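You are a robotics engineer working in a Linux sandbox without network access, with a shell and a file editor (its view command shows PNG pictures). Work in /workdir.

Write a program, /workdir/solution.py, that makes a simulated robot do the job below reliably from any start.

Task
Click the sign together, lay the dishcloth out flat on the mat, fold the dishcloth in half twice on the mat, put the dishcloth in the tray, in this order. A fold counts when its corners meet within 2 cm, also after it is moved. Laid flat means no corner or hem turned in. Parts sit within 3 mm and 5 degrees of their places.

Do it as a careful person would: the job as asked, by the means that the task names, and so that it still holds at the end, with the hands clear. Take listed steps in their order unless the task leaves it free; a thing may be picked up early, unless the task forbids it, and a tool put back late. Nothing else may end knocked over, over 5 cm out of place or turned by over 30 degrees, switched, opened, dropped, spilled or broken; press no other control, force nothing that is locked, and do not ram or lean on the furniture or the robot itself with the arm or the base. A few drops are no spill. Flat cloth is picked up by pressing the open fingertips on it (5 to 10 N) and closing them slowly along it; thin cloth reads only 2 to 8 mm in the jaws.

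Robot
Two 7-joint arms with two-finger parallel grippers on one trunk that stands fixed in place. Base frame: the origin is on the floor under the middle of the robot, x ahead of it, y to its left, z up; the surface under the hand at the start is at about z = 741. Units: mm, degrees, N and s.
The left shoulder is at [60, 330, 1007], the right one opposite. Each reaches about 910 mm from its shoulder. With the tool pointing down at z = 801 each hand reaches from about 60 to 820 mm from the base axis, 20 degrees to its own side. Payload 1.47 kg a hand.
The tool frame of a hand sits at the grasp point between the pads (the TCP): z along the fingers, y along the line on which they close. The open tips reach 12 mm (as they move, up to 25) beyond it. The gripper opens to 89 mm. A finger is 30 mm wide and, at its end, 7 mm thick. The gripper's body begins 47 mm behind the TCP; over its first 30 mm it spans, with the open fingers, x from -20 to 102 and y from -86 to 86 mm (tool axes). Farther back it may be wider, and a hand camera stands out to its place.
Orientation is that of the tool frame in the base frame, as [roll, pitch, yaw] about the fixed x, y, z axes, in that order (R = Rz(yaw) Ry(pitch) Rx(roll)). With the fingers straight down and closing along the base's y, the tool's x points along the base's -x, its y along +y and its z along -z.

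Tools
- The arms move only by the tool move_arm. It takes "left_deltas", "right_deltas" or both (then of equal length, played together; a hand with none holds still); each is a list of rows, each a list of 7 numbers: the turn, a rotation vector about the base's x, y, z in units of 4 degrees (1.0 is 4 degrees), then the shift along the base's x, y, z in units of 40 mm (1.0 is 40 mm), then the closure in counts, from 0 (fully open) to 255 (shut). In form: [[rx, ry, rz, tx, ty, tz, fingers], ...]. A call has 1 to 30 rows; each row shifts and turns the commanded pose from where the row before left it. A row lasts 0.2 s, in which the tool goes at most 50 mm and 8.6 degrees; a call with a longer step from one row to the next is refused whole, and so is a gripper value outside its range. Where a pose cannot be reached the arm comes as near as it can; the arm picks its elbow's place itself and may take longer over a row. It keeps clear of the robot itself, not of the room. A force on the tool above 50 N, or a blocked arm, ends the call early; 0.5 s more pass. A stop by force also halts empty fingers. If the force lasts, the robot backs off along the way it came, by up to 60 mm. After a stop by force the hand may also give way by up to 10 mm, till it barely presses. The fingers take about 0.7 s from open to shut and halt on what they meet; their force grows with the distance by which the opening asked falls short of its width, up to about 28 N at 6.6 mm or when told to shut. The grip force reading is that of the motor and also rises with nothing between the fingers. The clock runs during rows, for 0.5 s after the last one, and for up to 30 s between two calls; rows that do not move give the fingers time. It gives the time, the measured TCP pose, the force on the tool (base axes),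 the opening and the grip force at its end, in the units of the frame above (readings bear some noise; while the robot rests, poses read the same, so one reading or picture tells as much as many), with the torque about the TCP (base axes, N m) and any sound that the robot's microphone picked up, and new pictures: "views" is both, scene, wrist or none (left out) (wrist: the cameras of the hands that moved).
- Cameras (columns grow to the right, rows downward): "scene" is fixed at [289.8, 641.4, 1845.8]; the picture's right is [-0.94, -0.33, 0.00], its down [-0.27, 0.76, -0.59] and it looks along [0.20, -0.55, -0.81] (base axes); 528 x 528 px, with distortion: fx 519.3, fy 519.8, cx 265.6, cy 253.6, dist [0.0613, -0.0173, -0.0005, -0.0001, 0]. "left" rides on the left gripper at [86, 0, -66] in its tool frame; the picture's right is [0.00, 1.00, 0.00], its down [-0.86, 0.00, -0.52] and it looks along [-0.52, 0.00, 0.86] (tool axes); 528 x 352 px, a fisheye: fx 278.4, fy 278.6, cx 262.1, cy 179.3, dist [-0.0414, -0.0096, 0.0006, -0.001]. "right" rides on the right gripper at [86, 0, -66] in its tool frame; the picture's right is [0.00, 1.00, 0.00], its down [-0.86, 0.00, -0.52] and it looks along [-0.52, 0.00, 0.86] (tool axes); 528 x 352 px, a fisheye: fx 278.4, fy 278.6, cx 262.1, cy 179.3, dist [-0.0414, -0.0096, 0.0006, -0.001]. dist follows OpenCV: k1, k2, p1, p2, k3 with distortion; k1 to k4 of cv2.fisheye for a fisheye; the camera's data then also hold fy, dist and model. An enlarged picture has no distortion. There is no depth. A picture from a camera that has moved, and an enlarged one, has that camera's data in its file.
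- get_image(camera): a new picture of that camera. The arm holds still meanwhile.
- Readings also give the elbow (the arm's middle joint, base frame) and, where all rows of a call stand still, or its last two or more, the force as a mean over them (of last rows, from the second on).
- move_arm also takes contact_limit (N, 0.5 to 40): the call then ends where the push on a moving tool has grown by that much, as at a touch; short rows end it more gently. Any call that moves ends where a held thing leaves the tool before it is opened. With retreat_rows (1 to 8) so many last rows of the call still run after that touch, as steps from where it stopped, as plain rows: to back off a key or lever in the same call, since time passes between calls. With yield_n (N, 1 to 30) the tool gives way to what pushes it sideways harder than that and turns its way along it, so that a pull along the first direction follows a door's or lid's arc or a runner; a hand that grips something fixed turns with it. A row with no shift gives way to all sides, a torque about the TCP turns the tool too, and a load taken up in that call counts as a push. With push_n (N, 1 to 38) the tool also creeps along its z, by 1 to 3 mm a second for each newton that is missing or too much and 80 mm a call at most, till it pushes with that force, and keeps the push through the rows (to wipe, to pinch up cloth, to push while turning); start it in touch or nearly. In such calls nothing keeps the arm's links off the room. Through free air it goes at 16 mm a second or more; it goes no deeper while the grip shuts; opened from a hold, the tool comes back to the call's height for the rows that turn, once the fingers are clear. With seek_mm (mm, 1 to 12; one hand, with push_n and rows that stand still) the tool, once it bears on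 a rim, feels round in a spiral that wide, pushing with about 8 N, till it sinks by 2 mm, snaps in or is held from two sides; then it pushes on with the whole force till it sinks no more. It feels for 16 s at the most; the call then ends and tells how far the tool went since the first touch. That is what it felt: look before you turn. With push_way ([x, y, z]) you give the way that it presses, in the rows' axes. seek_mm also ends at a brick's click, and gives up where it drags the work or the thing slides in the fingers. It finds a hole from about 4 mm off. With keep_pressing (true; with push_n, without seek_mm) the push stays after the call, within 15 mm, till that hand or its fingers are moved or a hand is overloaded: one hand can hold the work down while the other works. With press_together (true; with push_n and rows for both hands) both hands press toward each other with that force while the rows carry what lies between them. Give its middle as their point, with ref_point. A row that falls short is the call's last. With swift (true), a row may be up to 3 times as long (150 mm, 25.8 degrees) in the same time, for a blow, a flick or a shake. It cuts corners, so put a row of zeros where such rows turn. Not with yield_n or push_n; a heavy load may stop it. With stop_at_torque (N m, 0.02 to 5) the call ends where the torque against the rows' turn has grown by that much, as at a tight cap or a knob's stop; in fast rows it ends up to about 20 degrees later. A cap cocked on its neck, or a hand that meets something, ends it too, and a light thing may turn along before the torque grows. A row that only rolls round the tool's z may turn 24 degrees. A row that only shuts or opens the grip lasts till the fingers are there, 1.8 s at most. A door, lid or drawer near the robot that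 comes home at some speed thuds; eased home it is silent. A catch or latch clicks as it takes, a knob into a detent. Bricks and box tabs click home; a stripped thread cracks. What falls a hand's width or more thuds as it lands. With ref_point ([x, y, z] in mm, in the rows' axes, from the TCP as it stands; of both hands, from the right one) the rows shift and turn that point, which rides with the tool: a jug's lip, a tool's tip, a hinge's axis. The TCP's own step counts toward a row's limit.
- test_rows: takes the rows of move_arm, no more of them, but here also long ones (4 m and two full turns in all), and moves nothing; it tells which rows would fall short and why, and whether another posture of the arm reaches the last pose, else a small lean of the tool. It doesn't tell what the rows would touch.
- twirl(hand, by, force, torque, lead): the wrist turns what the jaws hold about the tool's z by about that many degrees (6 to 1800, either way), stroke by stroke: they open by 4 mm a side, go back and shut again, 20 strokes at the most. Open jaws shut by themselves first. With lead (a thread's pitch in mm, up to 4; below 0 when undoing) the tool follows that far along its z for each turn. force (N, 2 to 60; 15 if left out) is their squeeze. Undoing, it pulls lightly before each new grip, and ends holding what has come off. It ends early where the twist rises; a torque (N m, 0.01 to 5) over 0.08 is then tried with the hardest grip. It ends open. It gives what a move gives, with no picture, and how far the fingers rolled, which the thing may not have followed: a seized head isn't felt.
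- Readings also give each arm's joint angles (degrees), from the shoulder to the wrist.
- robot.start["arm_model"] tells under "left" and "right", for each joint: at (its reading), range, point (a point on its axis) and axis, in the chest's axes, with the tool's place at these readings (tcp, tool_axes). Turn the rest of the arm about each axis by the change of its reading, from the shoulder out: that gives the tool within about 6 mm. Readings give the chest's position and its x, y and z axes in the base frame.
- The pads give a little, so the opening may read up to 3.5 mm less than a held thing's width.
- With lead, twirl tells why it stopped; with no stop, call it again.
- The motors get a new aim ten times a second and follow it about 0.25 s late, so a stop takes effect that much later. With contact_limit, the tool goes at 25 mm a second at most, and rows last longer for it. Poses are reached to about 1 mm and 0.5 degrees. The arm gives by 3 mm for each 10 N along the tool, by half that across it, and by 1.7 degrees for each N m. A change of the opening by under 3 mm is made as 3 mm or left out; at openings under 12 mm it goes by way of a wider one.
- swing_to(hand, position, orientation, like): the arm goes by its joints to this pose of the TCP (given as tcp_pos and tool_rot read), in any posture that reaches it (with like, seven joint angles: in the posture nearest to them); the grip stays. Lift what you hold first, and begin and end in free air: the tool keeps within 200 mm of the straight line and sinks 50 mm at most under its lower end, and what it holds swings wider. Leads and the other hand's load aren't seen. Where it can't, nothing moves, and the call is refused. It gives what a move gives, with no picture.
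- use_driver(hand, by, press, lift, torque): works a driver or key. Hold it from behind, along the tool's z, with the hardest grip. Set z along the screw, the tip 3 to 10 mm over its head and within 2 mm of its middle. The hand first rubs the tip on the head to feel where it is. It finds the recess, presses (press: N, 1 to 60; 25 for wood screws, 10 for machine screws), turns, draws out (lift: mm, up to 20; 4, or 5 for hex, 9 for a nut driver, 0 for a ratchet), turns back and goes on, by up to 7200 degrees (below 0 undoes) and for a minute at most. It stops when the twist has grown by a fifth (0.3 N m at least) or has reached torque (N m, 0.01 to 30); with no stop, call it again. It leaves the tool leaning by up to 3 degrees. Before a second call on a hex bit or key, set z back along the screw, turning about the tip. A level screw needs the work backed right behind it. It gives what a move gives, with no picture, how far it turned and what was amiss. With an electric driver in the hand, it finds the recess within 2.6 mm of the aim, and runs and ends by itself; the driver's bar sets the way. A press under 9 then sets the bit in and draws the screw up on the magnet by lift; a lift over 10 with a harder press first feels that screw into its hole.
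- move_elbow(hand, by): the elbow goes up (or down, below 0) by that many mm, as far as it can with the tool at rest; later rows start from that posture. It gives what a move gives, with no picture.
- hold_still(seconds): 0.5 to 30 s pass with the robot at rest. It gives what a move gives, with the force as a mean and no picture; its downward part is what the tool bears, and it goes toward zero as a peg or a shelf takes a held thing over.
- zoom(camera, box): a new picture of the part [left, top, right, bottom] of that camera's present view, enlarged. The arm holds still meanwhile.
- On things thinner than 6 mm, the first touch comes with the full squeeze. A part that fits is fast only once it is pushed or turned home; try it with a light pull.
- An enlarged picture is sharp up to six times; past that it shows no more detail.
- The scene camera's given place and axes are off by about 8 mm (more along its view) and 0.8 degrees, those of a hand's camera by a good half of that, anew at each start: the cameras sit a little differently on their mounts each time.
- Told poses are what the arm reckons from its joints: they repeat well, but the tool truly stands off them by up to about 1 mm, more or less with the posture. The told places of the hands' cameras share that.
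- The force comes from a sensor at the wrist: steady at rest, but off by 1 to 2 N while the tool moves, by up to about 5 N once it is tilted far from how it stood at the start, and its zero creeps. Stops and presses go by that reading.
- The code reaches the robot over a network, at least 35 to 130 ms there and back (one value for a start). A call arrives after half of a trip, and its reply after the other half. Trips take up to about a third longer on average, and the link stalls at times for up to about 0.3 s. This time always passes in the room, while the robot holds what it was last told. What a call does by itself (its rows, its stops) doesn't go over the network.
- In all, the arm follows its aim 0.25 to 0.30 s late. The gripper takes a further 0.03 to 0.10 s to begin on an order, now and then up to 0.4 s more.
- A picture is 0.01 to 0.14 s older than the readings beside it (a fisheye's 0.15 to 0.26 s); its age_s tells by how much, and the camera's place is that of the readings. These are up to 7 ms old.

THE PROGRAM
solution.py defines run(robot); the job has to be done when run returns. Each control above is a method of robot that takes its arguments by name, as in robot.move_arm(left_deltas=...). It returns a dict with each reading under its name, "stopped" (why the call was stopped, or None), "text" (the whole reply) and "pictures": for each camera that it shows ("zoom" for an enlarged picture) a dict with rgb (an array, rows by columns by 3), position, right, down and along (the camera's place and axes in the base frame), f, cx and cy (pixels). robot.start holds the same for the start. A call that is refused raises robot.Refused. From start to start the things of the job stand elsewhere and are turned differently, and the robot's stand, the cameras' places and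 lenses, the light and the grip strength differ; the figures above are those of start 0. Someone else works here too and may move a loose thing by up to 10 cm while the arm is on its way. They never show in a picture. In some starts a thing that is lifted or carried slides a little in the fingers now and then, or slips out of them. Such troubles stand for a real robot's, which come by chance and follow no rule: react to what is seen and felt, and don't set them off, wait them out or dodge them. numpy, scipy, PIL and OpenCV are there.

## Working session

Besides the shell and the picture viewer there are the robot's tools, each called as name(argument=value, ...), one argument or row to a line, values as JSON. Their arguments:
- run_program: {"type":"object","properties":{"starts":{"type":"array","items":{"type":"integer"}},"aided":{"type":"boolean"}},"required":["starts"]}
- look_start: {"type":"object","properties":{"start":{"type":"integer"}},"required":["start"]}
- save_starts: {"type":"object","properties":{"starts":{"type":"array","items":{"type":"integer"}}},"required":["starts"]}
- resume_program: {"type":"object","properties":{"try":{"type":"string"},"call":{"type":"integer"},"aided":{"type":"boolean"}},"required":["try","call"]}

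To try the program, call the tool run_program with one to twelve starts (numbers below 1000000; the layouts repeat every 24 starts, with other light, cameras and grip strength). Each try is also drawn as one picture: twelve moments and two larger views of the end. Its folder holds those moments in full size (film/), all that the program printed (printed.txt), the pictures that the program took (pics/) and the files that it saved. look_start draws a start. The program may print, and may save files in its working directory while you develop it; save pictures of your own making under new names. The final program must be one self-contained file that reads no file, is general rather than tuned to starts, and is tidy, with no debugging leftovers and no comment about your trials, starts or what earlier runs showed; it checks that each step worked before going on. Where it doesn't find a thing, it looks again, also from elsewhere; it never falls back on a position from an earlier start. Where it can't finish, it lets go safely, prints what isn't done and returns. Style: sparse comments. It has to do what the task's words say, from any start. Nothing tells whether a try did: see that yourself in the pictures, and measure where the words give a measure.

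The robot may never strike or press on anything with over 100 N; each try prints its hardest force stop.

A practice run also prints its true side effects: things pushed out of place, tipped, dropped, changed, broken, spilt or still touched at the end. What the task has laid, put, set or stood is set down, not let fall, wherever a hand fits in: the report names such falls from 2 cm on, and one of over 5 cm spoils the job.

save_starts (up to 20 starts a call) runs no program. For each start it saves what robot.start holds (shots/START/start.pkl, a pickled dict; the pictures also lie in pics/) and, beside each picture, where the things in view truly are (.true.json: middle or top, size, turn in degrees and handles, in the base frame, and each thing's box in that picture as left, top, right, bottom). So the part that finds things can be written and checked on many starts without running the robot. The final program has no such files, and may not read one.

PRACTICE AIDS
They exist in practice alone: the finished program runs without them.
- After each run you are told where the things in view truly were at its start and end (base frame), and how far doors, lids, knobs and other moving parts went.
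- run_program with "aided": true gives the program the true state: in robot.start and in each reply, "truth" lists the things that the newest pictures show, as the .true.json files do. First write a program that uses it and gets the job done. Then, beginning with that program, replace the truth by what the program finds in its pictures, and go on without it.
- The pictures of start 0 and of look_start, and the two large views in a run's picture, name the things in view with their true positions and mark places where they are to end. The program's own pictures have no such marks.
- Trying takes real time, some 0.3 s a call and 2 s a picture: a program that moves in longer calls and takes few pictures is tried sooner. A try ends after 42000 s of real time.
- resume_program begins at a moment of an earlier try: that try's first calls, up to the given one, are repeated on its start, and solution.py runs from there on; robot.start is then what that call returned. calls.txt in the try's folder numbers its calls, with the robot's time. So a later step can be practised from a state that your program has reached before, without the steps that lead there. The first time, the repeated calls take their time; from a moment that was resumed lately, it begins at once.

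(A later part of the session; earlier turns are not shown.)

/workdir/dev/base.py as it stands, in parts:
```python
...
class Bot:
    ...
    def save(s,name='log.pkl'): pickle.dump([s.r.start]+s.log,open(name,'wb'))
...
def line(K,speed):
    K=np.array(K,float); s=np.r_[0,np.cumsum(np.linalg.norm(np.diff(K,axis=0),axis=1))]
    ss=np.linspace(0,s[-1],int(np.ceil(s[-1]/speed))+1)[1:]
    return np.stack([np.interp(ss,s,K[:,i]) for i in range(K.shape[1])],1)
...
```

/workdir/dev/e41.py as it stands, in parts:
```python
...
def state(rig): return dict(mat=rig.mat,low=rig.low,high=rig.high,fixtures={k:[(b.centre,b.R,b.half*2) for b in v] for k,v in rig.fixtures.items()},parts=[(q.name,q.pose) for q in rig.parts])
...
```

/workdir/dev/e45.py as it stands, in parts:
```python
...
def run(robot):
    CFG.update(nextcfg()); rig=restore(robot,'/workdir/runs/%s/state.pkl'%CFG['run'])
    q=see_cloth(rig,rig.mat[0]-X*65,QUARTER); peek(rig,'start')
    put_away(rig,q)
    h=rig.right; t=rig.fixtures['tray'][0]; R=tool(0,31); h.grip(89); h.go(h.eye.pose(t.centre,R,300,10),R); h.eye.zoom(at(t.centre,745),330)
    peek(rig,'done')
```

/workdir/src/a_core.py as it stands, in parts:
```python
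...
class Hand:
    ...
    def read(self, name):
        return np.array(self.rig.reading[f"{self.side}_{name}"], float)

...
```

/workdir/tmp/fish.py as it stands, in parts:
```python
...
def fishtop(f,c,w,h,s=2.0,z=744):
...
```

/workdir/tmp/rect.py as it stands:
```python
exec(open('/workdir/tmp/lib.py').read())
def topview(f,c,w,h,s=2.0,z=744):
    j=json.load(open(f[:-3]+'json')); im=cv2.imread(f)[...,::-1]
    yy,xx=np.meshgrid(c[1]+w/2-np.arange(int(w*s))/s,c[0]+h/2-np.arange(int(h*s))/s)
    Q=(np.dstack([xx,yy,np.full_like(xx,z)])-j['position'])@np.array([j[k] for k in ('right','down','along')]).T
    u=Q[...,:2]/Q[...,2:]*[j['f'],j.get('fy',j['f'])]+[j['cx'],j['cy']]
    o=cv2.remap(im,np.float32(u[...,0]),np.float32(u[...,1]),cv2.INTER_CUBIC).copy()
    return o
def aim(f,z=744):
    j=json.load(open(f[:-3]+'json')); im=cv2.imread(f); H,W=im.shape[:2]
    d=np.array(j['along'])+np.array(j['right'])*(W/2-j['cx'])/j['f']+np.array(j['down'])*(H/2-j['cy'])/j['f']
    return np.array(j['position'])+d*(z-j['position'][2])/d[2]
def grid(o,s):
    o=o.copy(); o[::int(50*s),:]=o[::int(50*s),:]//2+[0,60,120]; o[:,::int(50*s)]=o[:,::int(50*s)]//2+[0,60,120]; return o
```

View /workdir/tmp/a.png

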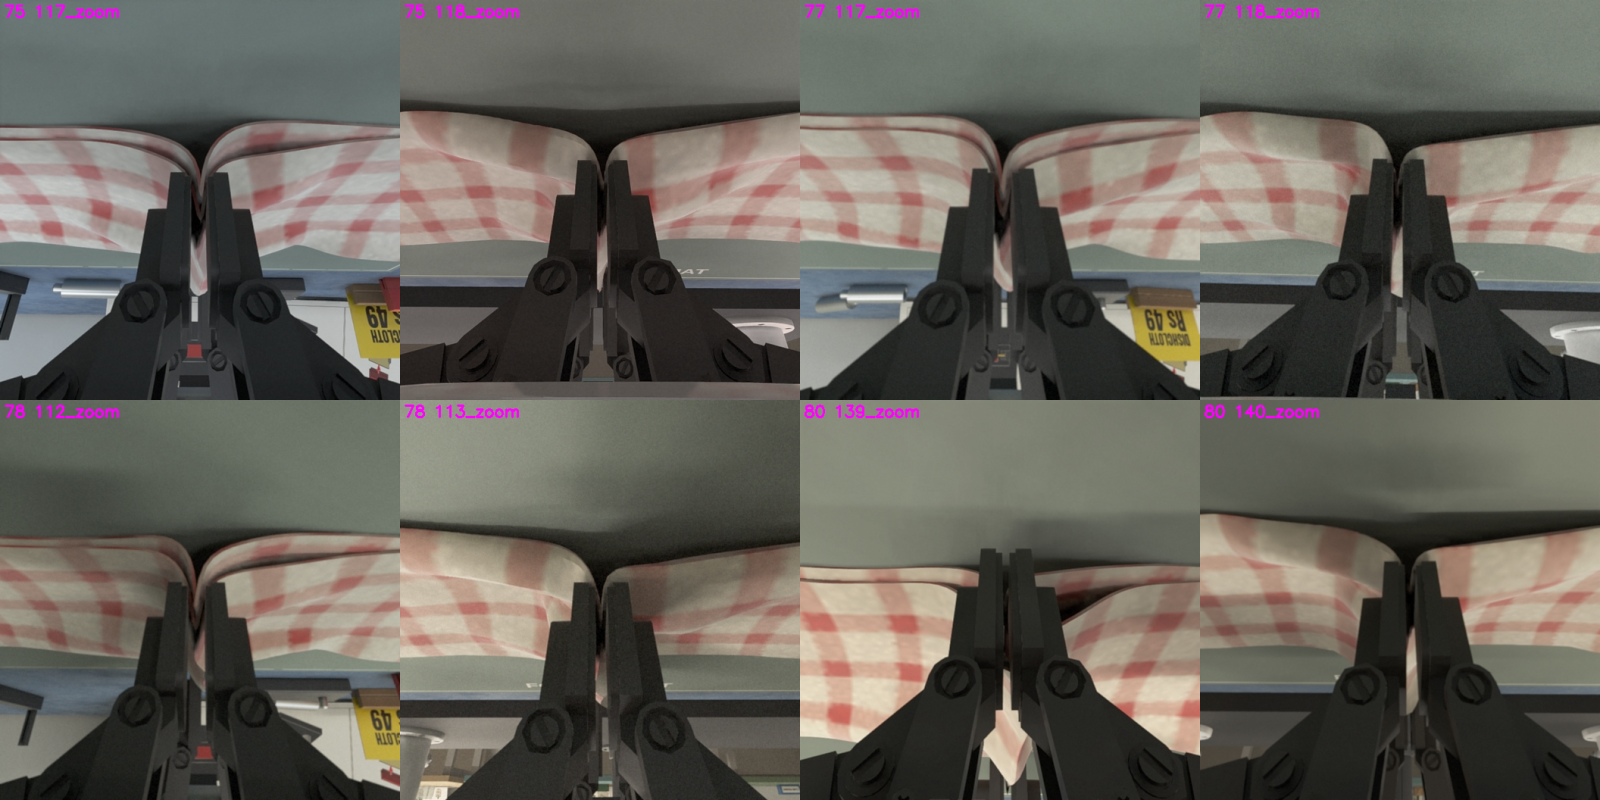

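```bash
cd /workdir && cat tmp/fish.py; cat tmp/t.py; sed -n 1,60p tmp/lib.py; ls runs/120_start78/pics | grep png | tr '\n' ' '
```

```text
exec(open('/workdir/tmp/lib.py').read())
def fishtop(f,c,w,h,s=2.0,z=744):
    j=json.load(open(f[:-3]+'json')); im=cv2.imread(f)[...,::-1]
    yy,xx=np.meshgrid(c[1]+w/2-np.arange(int(w*s))/s,c[0]+h/2-np.arange(int(h*s))/s)
    Q=(np.dstack([xx,yy,np.full_like(xx,z)])-j['position'])@np.array([j[k] for k in ('right','down','along')]).T
    if j.get('model')=='fisheye':
        r=np.linalg.norm(Q[...,:2],axis=-1,keepdims=True)+1e-9; a=np.arctan2(r,Q[...,2:]); q=Q[...,:2]/r*a*np.polyval([*j['dist'][::-1],1],a*a)
    else: q=Q[...,:2]/Q[...,2:]
    u=q*[j['f'],j.get('fy',j['f'])]+[j['cx'],j['cy']]
    return cv2.remap(im,np.float32(u[...,0]),np.float32(u[...,1]),cv2.INTER_CUBIC).copy()
exec(open('/workdir/tmp/fish.py').read()); exec(open('/workdir/tmp/rect.py').read())
ims=[]
for r in '119_start73 119_start77 119_start82 119_start79 119_start80 119_start75 119_start78 118_start75'.split():
    L=sorted(glob.glob('/workdir/runs/%s/pics/*_zoom.png'%r))
    log=open('/workdir/runs/%s/log.txt'%r).read(); f=L[0]
    o=fishtop(f,aim(f),290,250,2); o=np.uint8(255*(o/255)**.8).copy(); cv2.putText(o,r+' '+[l for l in log.split('\n') if 'quarter m' in l][0].split()[-3],(5,22),0,.6,(255,0,255),2); ims.append(o)
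save('a.png',ims,4,2000)
import glob,pickle
exec(''.join(open(f).read() for f in sorted(glob.glob('/workdir/src/[a-z]_*.py')))+open('/workdir/src/dbg.py').read())
class Fake:
    def __init__(s,n): s.start=pickle.load(open(f'/workdir/shots/{n}/start.pkl','rb'))
def survey(n):
    d=glob.glob(f'/workdir/runs/04[45]_start{n+24}/out.pkl')[0]; o=pickle.load(open(d,'rb'))
    T={}
    for t in o.pop('truth'): T.setdefault(t['name'],[]).append(t)
    return {k:View(*v) for k,v in o.items()},T
def save(name,ims,cols,W=1600):
    ims=[np.clip(i,0,255).astype(np.uint8) for i in ims]; ims=[cv2.cvtColor(i,cv2.COLOR_GRAY2RGB) if i.ndim==2 else i for i in ims]
    h=max(i.shape[0] for i in ims); w=max(i.shape[1] for i in ims); out=np.zeros((h*((len(ims)+cols-1)//cols),w*cols,3),np.uint8)
    for k,i in enumerate(ims): out[h*(k//cols):,w*(k%cols):][:i.shape[0],:i.shape[1]]=i
    if out.shape[1]>W: out=cv2.resize(out,(W,out.shape[0]*W//out.shape[1]),interpolation=cv2.INTER_AREA)
    cv2.imwrite('/workdir/tmp/'+name,out[...,::-1])
def closeups(n):
    o=pickle.load(open(f'/workdir/runs/046_start{n}/out.pkl','rb')); return {k:View(*v) for k,v in o.items()}
def overlay(v,pieces,hidden=None,g=.6,sp=1.5):
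    im=(255*(v.rgb/255)**g).astype(np.uint8).copy()
    pts,nr=outline(v,pieces,hidden or [],sp)
    for u in v.project(pts): cv2.circle(im,tuple((u*8).round().astype(int).tolist()),9,(255,255,0),-1,shift=3)
    return im
def dark(v): return -np.log(cv2.GaussianBlur(v.rgb[...,2],(0,0),.8)+12)
import json
def picview(f,mount,width=89):
    j=json.load(open(f[:-3]+'json')); pic={k:(np.array(v) if not isinstance(v,str) else v) for k,v in j.items()}; pic['rgb']=cv2.imread(f)[...,::-1]
    A=np.array([j[k] for k in ('right','down','along')]); R=A.T@np.array([[0,1,0],[-cos(31.1),0,-sin(31.1)],[-sin(31.1),0,cos(31.1)]])
    return View(pic,pic['position']-R@[86,0,-66],R,width,np.array(mount))
def unpack(t):
    pic=dict(t[0]); pic['rgb']=cv2.imdecode(pic['rgb'],1); return View(pic,*t[1:])
KINDS={'foot':Foot,'post':Post,'frame':Frame,'card':Card,'clip':Clip}
def dataset(pat='runs/06[01]_start*/data.pkl'):
    for f in sorted(glob.glob(pat)):
        o=pickle.load(open(f,'rb')); rig=Rig(Fake(0)); st=o['state']; rig.mat,rig.low,rig.high=st['mat'],st['low'],st['high']
        rig.fixtures={k:[Box(*b) for b in v] for k,v in st['fixtures'].items()}
        rig.parts=[KINDS[n](*pose) for n,pose in st['parts'] if n!='post']+[true_part(t) for t in o['truth'].get('sign post',[])]
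        yield int(f.split('start')[1].split('/')[0]),rig,o
000_left.png 000_right.png 000_scene.png 006_left.png 013_right.png 014_scene.png 034_left.png 042_right.png 043_scene.png 054_scene.png 067_left.png 074_right.png 075_scene.png 090_left.png 097_right.png 099_scene.png 112_zoom.png 113_zoom.png 115_scene.png 128_left.png 135_right.png 136_scene.png 137_zoom.png 150_scene.png 152_scene.png 154_scene.png 155_zoom.png 157_scene.png 165_right.png 169_right.png 170_scene.png 171_zoom.png 
```

```bash
cd /workdir && rm -f tmp/a.png && cat > tmp/t.py <<'E'
exec(open('/workdir/tmp/fish.py').read())
import re
ims=[]
r='120_start78'
st=pickle.load(open('/workdir/runs/%s/state.pkl'%r,'rb')); M=st['mat'][0]
for f in ('067_left','074_right','090_left','097_right'):
    o=fishtop('/workdir/runs/%s/pics/%s.png'%(r,f),M+[-10,0,0],460,200,2); o=np.uint8(255*(o/255)**.8).copy()
    for y in range(0,920,80): cv2.line(o,(y+60,0),(y+60,400),(0,255,0),1)
    cv2.putText(o,f,(5,22),0,.6,(255,0,255),2); ims.append(o)
save('a.png',ims,2,1840)
E
python3 tmp/t.py
```

```text
(no output)
```

View /workdir/tmp/a.png

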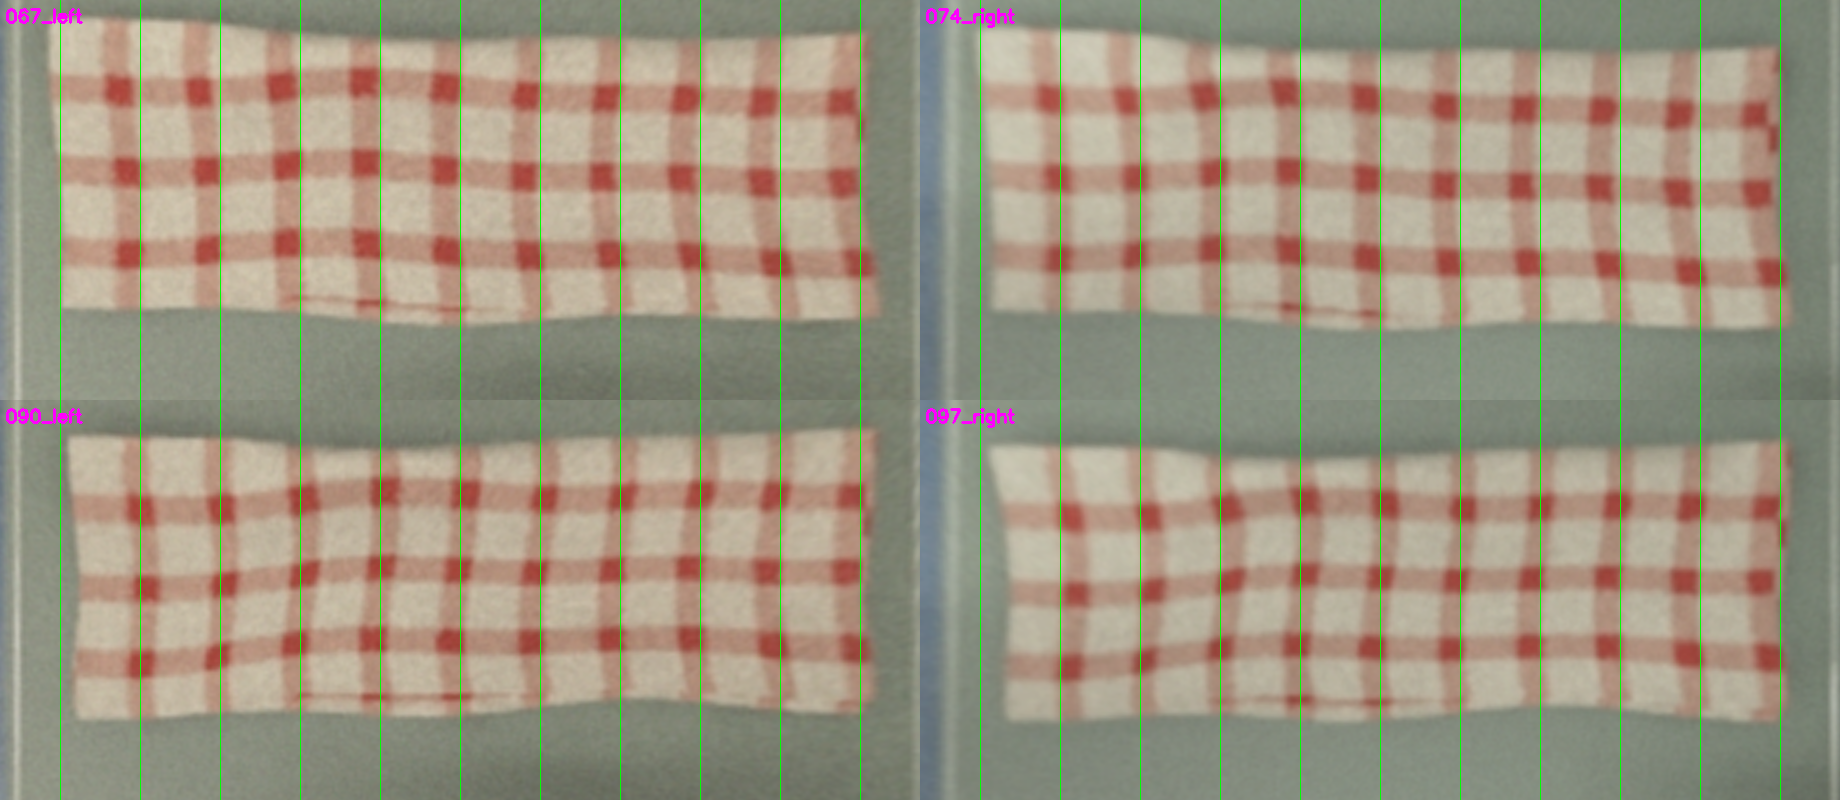

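```bash
cd /workdir && python3 - <<'E'
import json,glob
for f in sorted(glob.glob('runs/120_start78/pics/*.true.json'))[:0]: print(f)
import pickle
s=pickle.load(open('shots/0/start.pkl','rb'))
j=json.load(open(glob.glob('shots/0/pics/*scene*.true.json')[0])); j=j if isinstance(j,list) else next(v for v in j.values() if isinstance(v,list))
print([t for t in j if t['name']=='dishcloth'])
E
grep -E "^#[0-9]+ (quarter|strip|tray|open) \[" runs/120_start78/log.txt runs/120_start77/log.txt; ls runs/120_start78; tail -25 runs/120_start78/printed.txt | cut -c1-400
```

```text
[{'name': 'dishcloth', 'centre': [458.0, 253.0, 739.0], 'corners': [[691.0, 315.0, 741.0], [316.0, 462.0, 741.0], [277.0, 180.0, 719.0], [592.0, 52.0, 742.0]], 'top_z': 744.0, 'own_corners': [[316.0, 462.0, 741.0], [273.0, 199.0, 674.0], [592.0, 52.0, 742.0], [691.0, 315.0, 741.0]], 'lies_open': 1.0, 'box': [141, 292, 339, 509]}]
runs/120_start78/log.txt:#12 open [[-199,499,0],[-227,221,-32],[153,151,1],[198,429,0]]
runs/120_start78/log.txt:#34 open [[-139,201,1],[141,197,1],[131,-204,1],[-150,-200,1]]
runs/120_start78/log.txt:#59 strip [[-66,-207,2],[-67,-202,1],[-56,198,1],[-60,197,2]]
runs/120_start78/log.txt:#79 strip [[-59,-204,2],[-64,-200,1],[-61,191,1],[-66,189,2]]
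runs/120_start78/log.txt:#111 quarter [[-74,36,2],[-61,50,1],[-58,53,3],[-72,39,5]]
runs/120_start78/log.txt:#143 tray [[-81,-347,11],[-66,-341,19],[-57,-341,20],[-59,-344,19]]
runs/120_start77/log.txt:#12 open [[-219,454,-66],[-213,180,-3],[182,261,0],[121,536,0]]
runs/120_start77/log.txt:#33 open [[-143,200,1],[137,199,1],[131,-204,1],[-150,-202,1]]
runs/120_start77/log.txt:#59 strip [[-66,-205,2],[-67,-200,1],[-59,196,1],[-62,198,3]]
runs/120_start77/log.txt:#80 strip [[-60,-182,3],[-65,-186,1],[-67,211,1],[-80,203,2]]
runs/120_start77/log.txt:#116 quarter [[-75,73,1],[-73,79,3],[-66,84,5],[-82,69,5]]
runs/120_start77/log.txt:#148 tray [[-41,-349,25],[-37,-346,29],[-25,-342,34],[-18,-402,12]]
calls.txt
film
film.png
log.txt
pics
printed.txt
solution.py
state.pkl
CFG dp=16,ln=22,inn=3,lf=18,inf=3,pics=2
#93 up [[6,-3],[12,1],[-7,-13]] S24 [3.6, 6.4]
#111 quarter m0.96 a1.02 yaw 92 [[-14,-13],[3,3],[-11,-11]] SPREAD 23
#123 scoop 8.0 4.3
#126 a 21.0
#128 b 20.0 4.1
#131 c 26.0
#143 tray m0.94 a1.00 yaw 90 [[-15,-6],[9,0],[7,-3]] SPREAD 26
```

```bash
mkdir -p /workdir/sim && cd /workdir/sim && cat > m.py <<'E'
import mujoco, numpy as np, time
from scipy.spatial.transform import Rotation
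def hand(n):
    f=''.join(f'''<body name="{n}f{s}"><joint name="{n}j{s}" type="slide" axis="0 {s} 0" damping="20" armature=".2" range="-.0005 .0445"/>
      <geom type="box" size=".015 .0035 .02" pos="0 {s*.0035} -.02" friction="{{ff}}" mass=".05" contype="2" conaffinity="1" solref="{{sr}} 1" solimp=".95 .99 .001"/></body>''' for s in (1,-1))
    return f'''<body name="{n}m" mocap="true" pos="0 0 .5"><body name="{n}x"/></body>
    <body name="{n}" pos="0 0 .5" gravcomp="1"><freejoint/><inertial pos="0 0 -.05" mass="1" diaginertia=".01 .01 .01"/>{f.replace('<body ','<body gravcomp="1" ')}</body>'''
def build(eq='vert',young=1e5,thick=.0012,mass=.035,dt=.002,fc=.8,fm=.8,ff=1.2,el='bend',sr=.004,esr=.004,solver='Newton',damp=0,poisson=0,integ='implicitfast',it=30,extra=''):
    xml=f'''<mujoco><size memory="200M"/><option timestep="{dt}" integrator="{integ}" solver="{solver}" iterations="{it}" tolerance="1e-6" jacobian="sparse" viscosity="0.0" {extra}/>
    <worldbody><geom type="plane" size="1 1 .1" friction="{fm}" contype="1" conaffinity="3" solref="{sr} 1" solimp=".95 .99 .001"/>
    {hand('a').format(ff=ff,sr=sr)}{hand('b').format(ff=ff,sr=sr)}
    <flexcomp name="c" type="grid" count="13 17 1" spacing=".0235 .025 .01" dim="2" radius=".0006" mass="{mass}" pos="0 0 .0007">
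      <edge equality="{eq}" solref="{esr} 1" damping="0"/><elasticity young="{young}" poisson="{poisson}" thickness="{thick}" elastic2d="{el}" damping="{damp}"/>
      <contact selfcollide="auto" internal="false" friction="{fc}" contype="1" conaffinity="3" solref="{sr} 1" solimp=".95 .99 .001"/></flexcomp>
    </worldbody><equality><weld body1="am" body2="a" solref=".02 1" torquescale="1"/><weld body1="bm" body2="b" solref=".02 1"/><joint joint1="aj1" joint2="aj-1" solref=".004 1"/><joint joint1="bj1" joint2="bj-1" solref=".004 1"/></equality>
    <actuator>{''.join(f'<position joint="{n}j{s}" kp="8000" forcerange="-28 28"/>' for n in 'ab' for s in (1,-1))}</actuator></mujoco>'''
    return mujoco.MjModel.from_xml_string(xml)
if __name__=='__main__':
    for eq in ('true','vert'):
      for solver in ('Newton','CG'):
        m=build(eq,solver=solver); d=mujoco.MjData(m); d.mocap_pos[1,1]=.3; d.qpos[9+1]=.3; t=time.time()
        for _ in range(200): mujoco.mj_step(m,d)
        print(eq,solver,m.nv,d.ncon,d.nefc,(time.time()-t)/200*1000,'ms',d.flexvert_xpos[:,2].mean())
E
python3 m.py
```

```text
true Newton 679 50 818 2.4554872512817383 ms 1.816860975509122e-05
true CG 679 50 818 1.0054683685302734 ms 0.0003565772631901058
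vert Newton 679 50 656 6.15442156791687 ms 0.0014682791892842763
vert CG 679 50 656 1.1454403400421143 ms 0.0023963683266596723
```

```bash
cd /workdir && rm -rf sim && rm -f tmp/a.png && cat > tmp/t.py <<'E'
exec(open('/workdir/tmp/fish.py').read())
ims=[]
for r in ('120_start78','120_start77','120_start79','120_start75'):
    st=pickle.load(open('/workdir/runs/%s/state.pkl'%r,'rb')); M=st['mat'][0]
    f=sorted(glob.glob('/workdir/runs/%s/pics/*_left.png'%r))[2]
    o=fishtop(f,M,460,330,2,742); o=np.uint8(255*(o/255)**.8).copy()
    for y in range(0,920,80): cv2.line(o,(y+60,0),(y+60,660),(0,255,0),1)
    cv2.putText(o,f[-30:],(5,22),0,.6,(255,0,255),2); ims.append(o)
save('a.png',ims,2,1600)
E
python3 tmp/t.py
```

```text
(no output)
```

View /workdir/tmp/a.png

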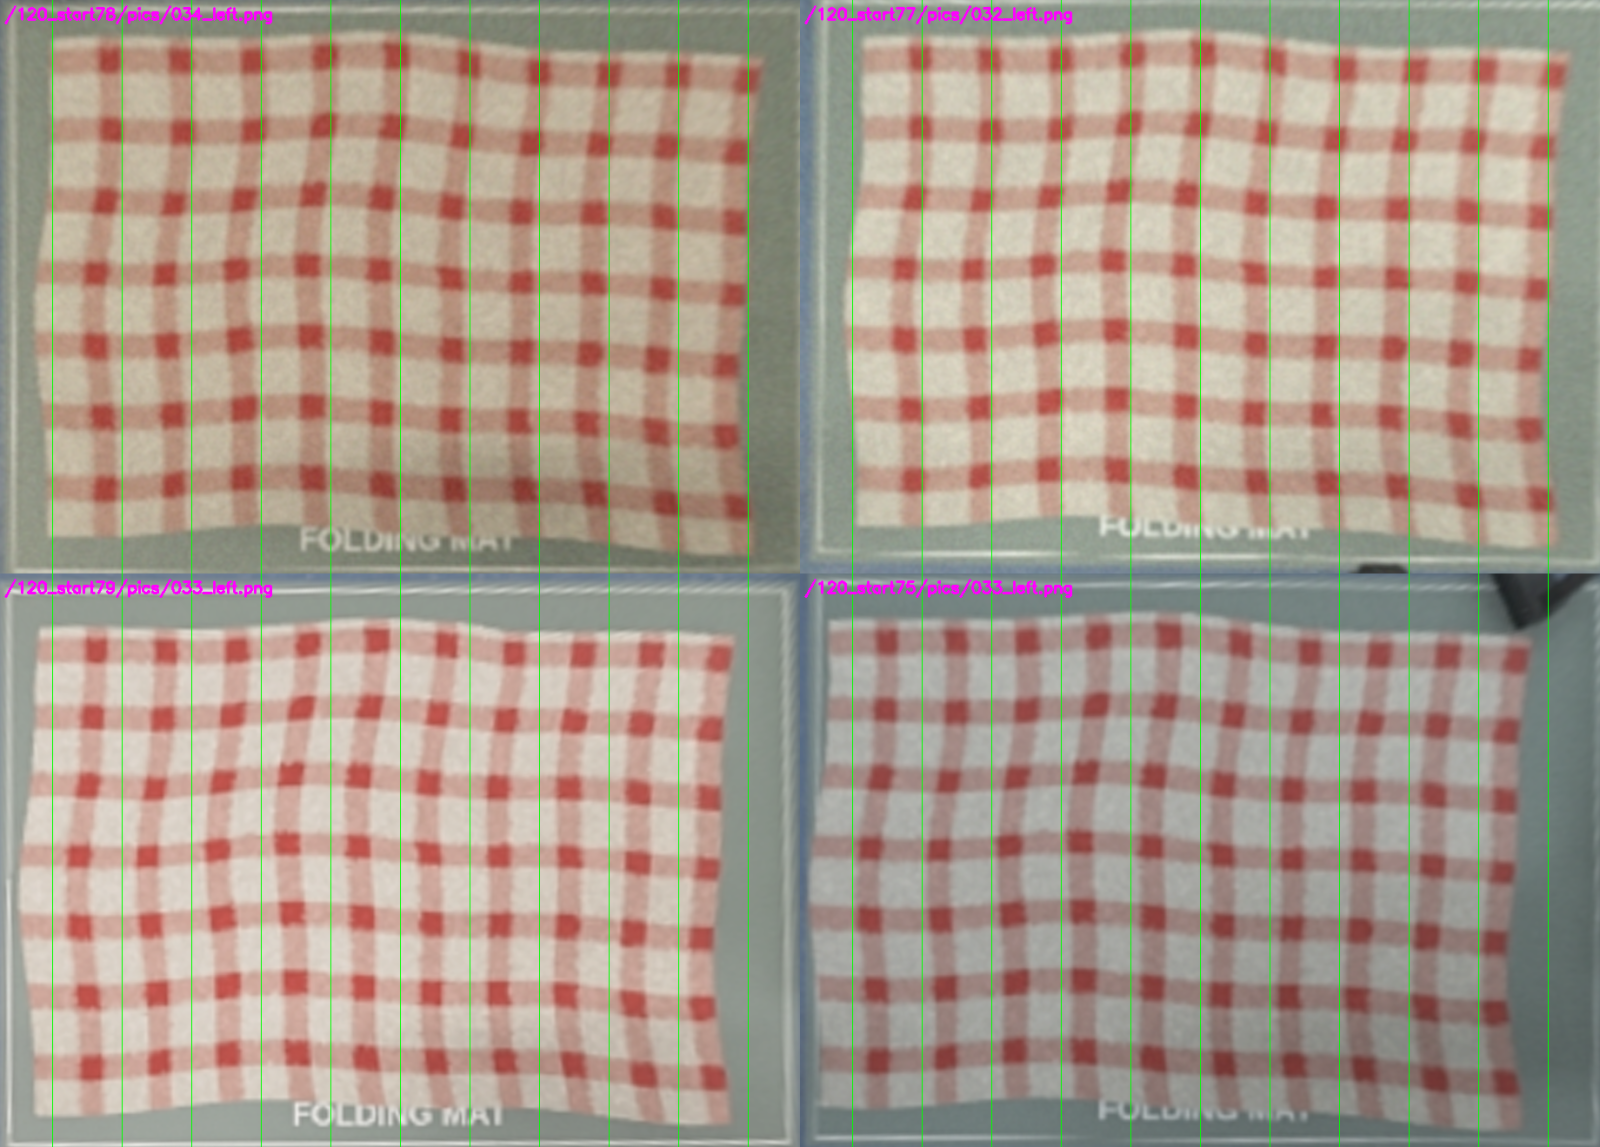

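```bash
cd /workdir && rm -f tmp/a.png && cat > tmp/t.py <<'E'
exec(open('/workdir/tmp/fish.py').read())
import re
ims=[]
for r in ('120_start78','120_start72','120_start79','120_start75','120_start73','120_start82'):
    st=pickle.load(open('/workdir/runs/%s/state.pkl'%r,'rb')); M=st['mat'][0]
    C=np.array(eval(re.search(r'open (\[\[.*\]\])',open('/workdir/runs/%s/log.txt'%r).read()).group(1)))+M
    f=sorted(glob.glob('/workdir/runs/%s/pics/*_left.png'%r))[1]
    o=fishtop(f,C.mean(0),440,520,1.4,742); o=np.uint8(255*(o/255)**.8).copy()
    cv2.putText(o,f[-30:],(5,22),0,.6,(255,0,255),2); ims.append(o)
save('a.png',ims,3,1800)
E
python3 tmp/t.py
```

```text
(no output)
```

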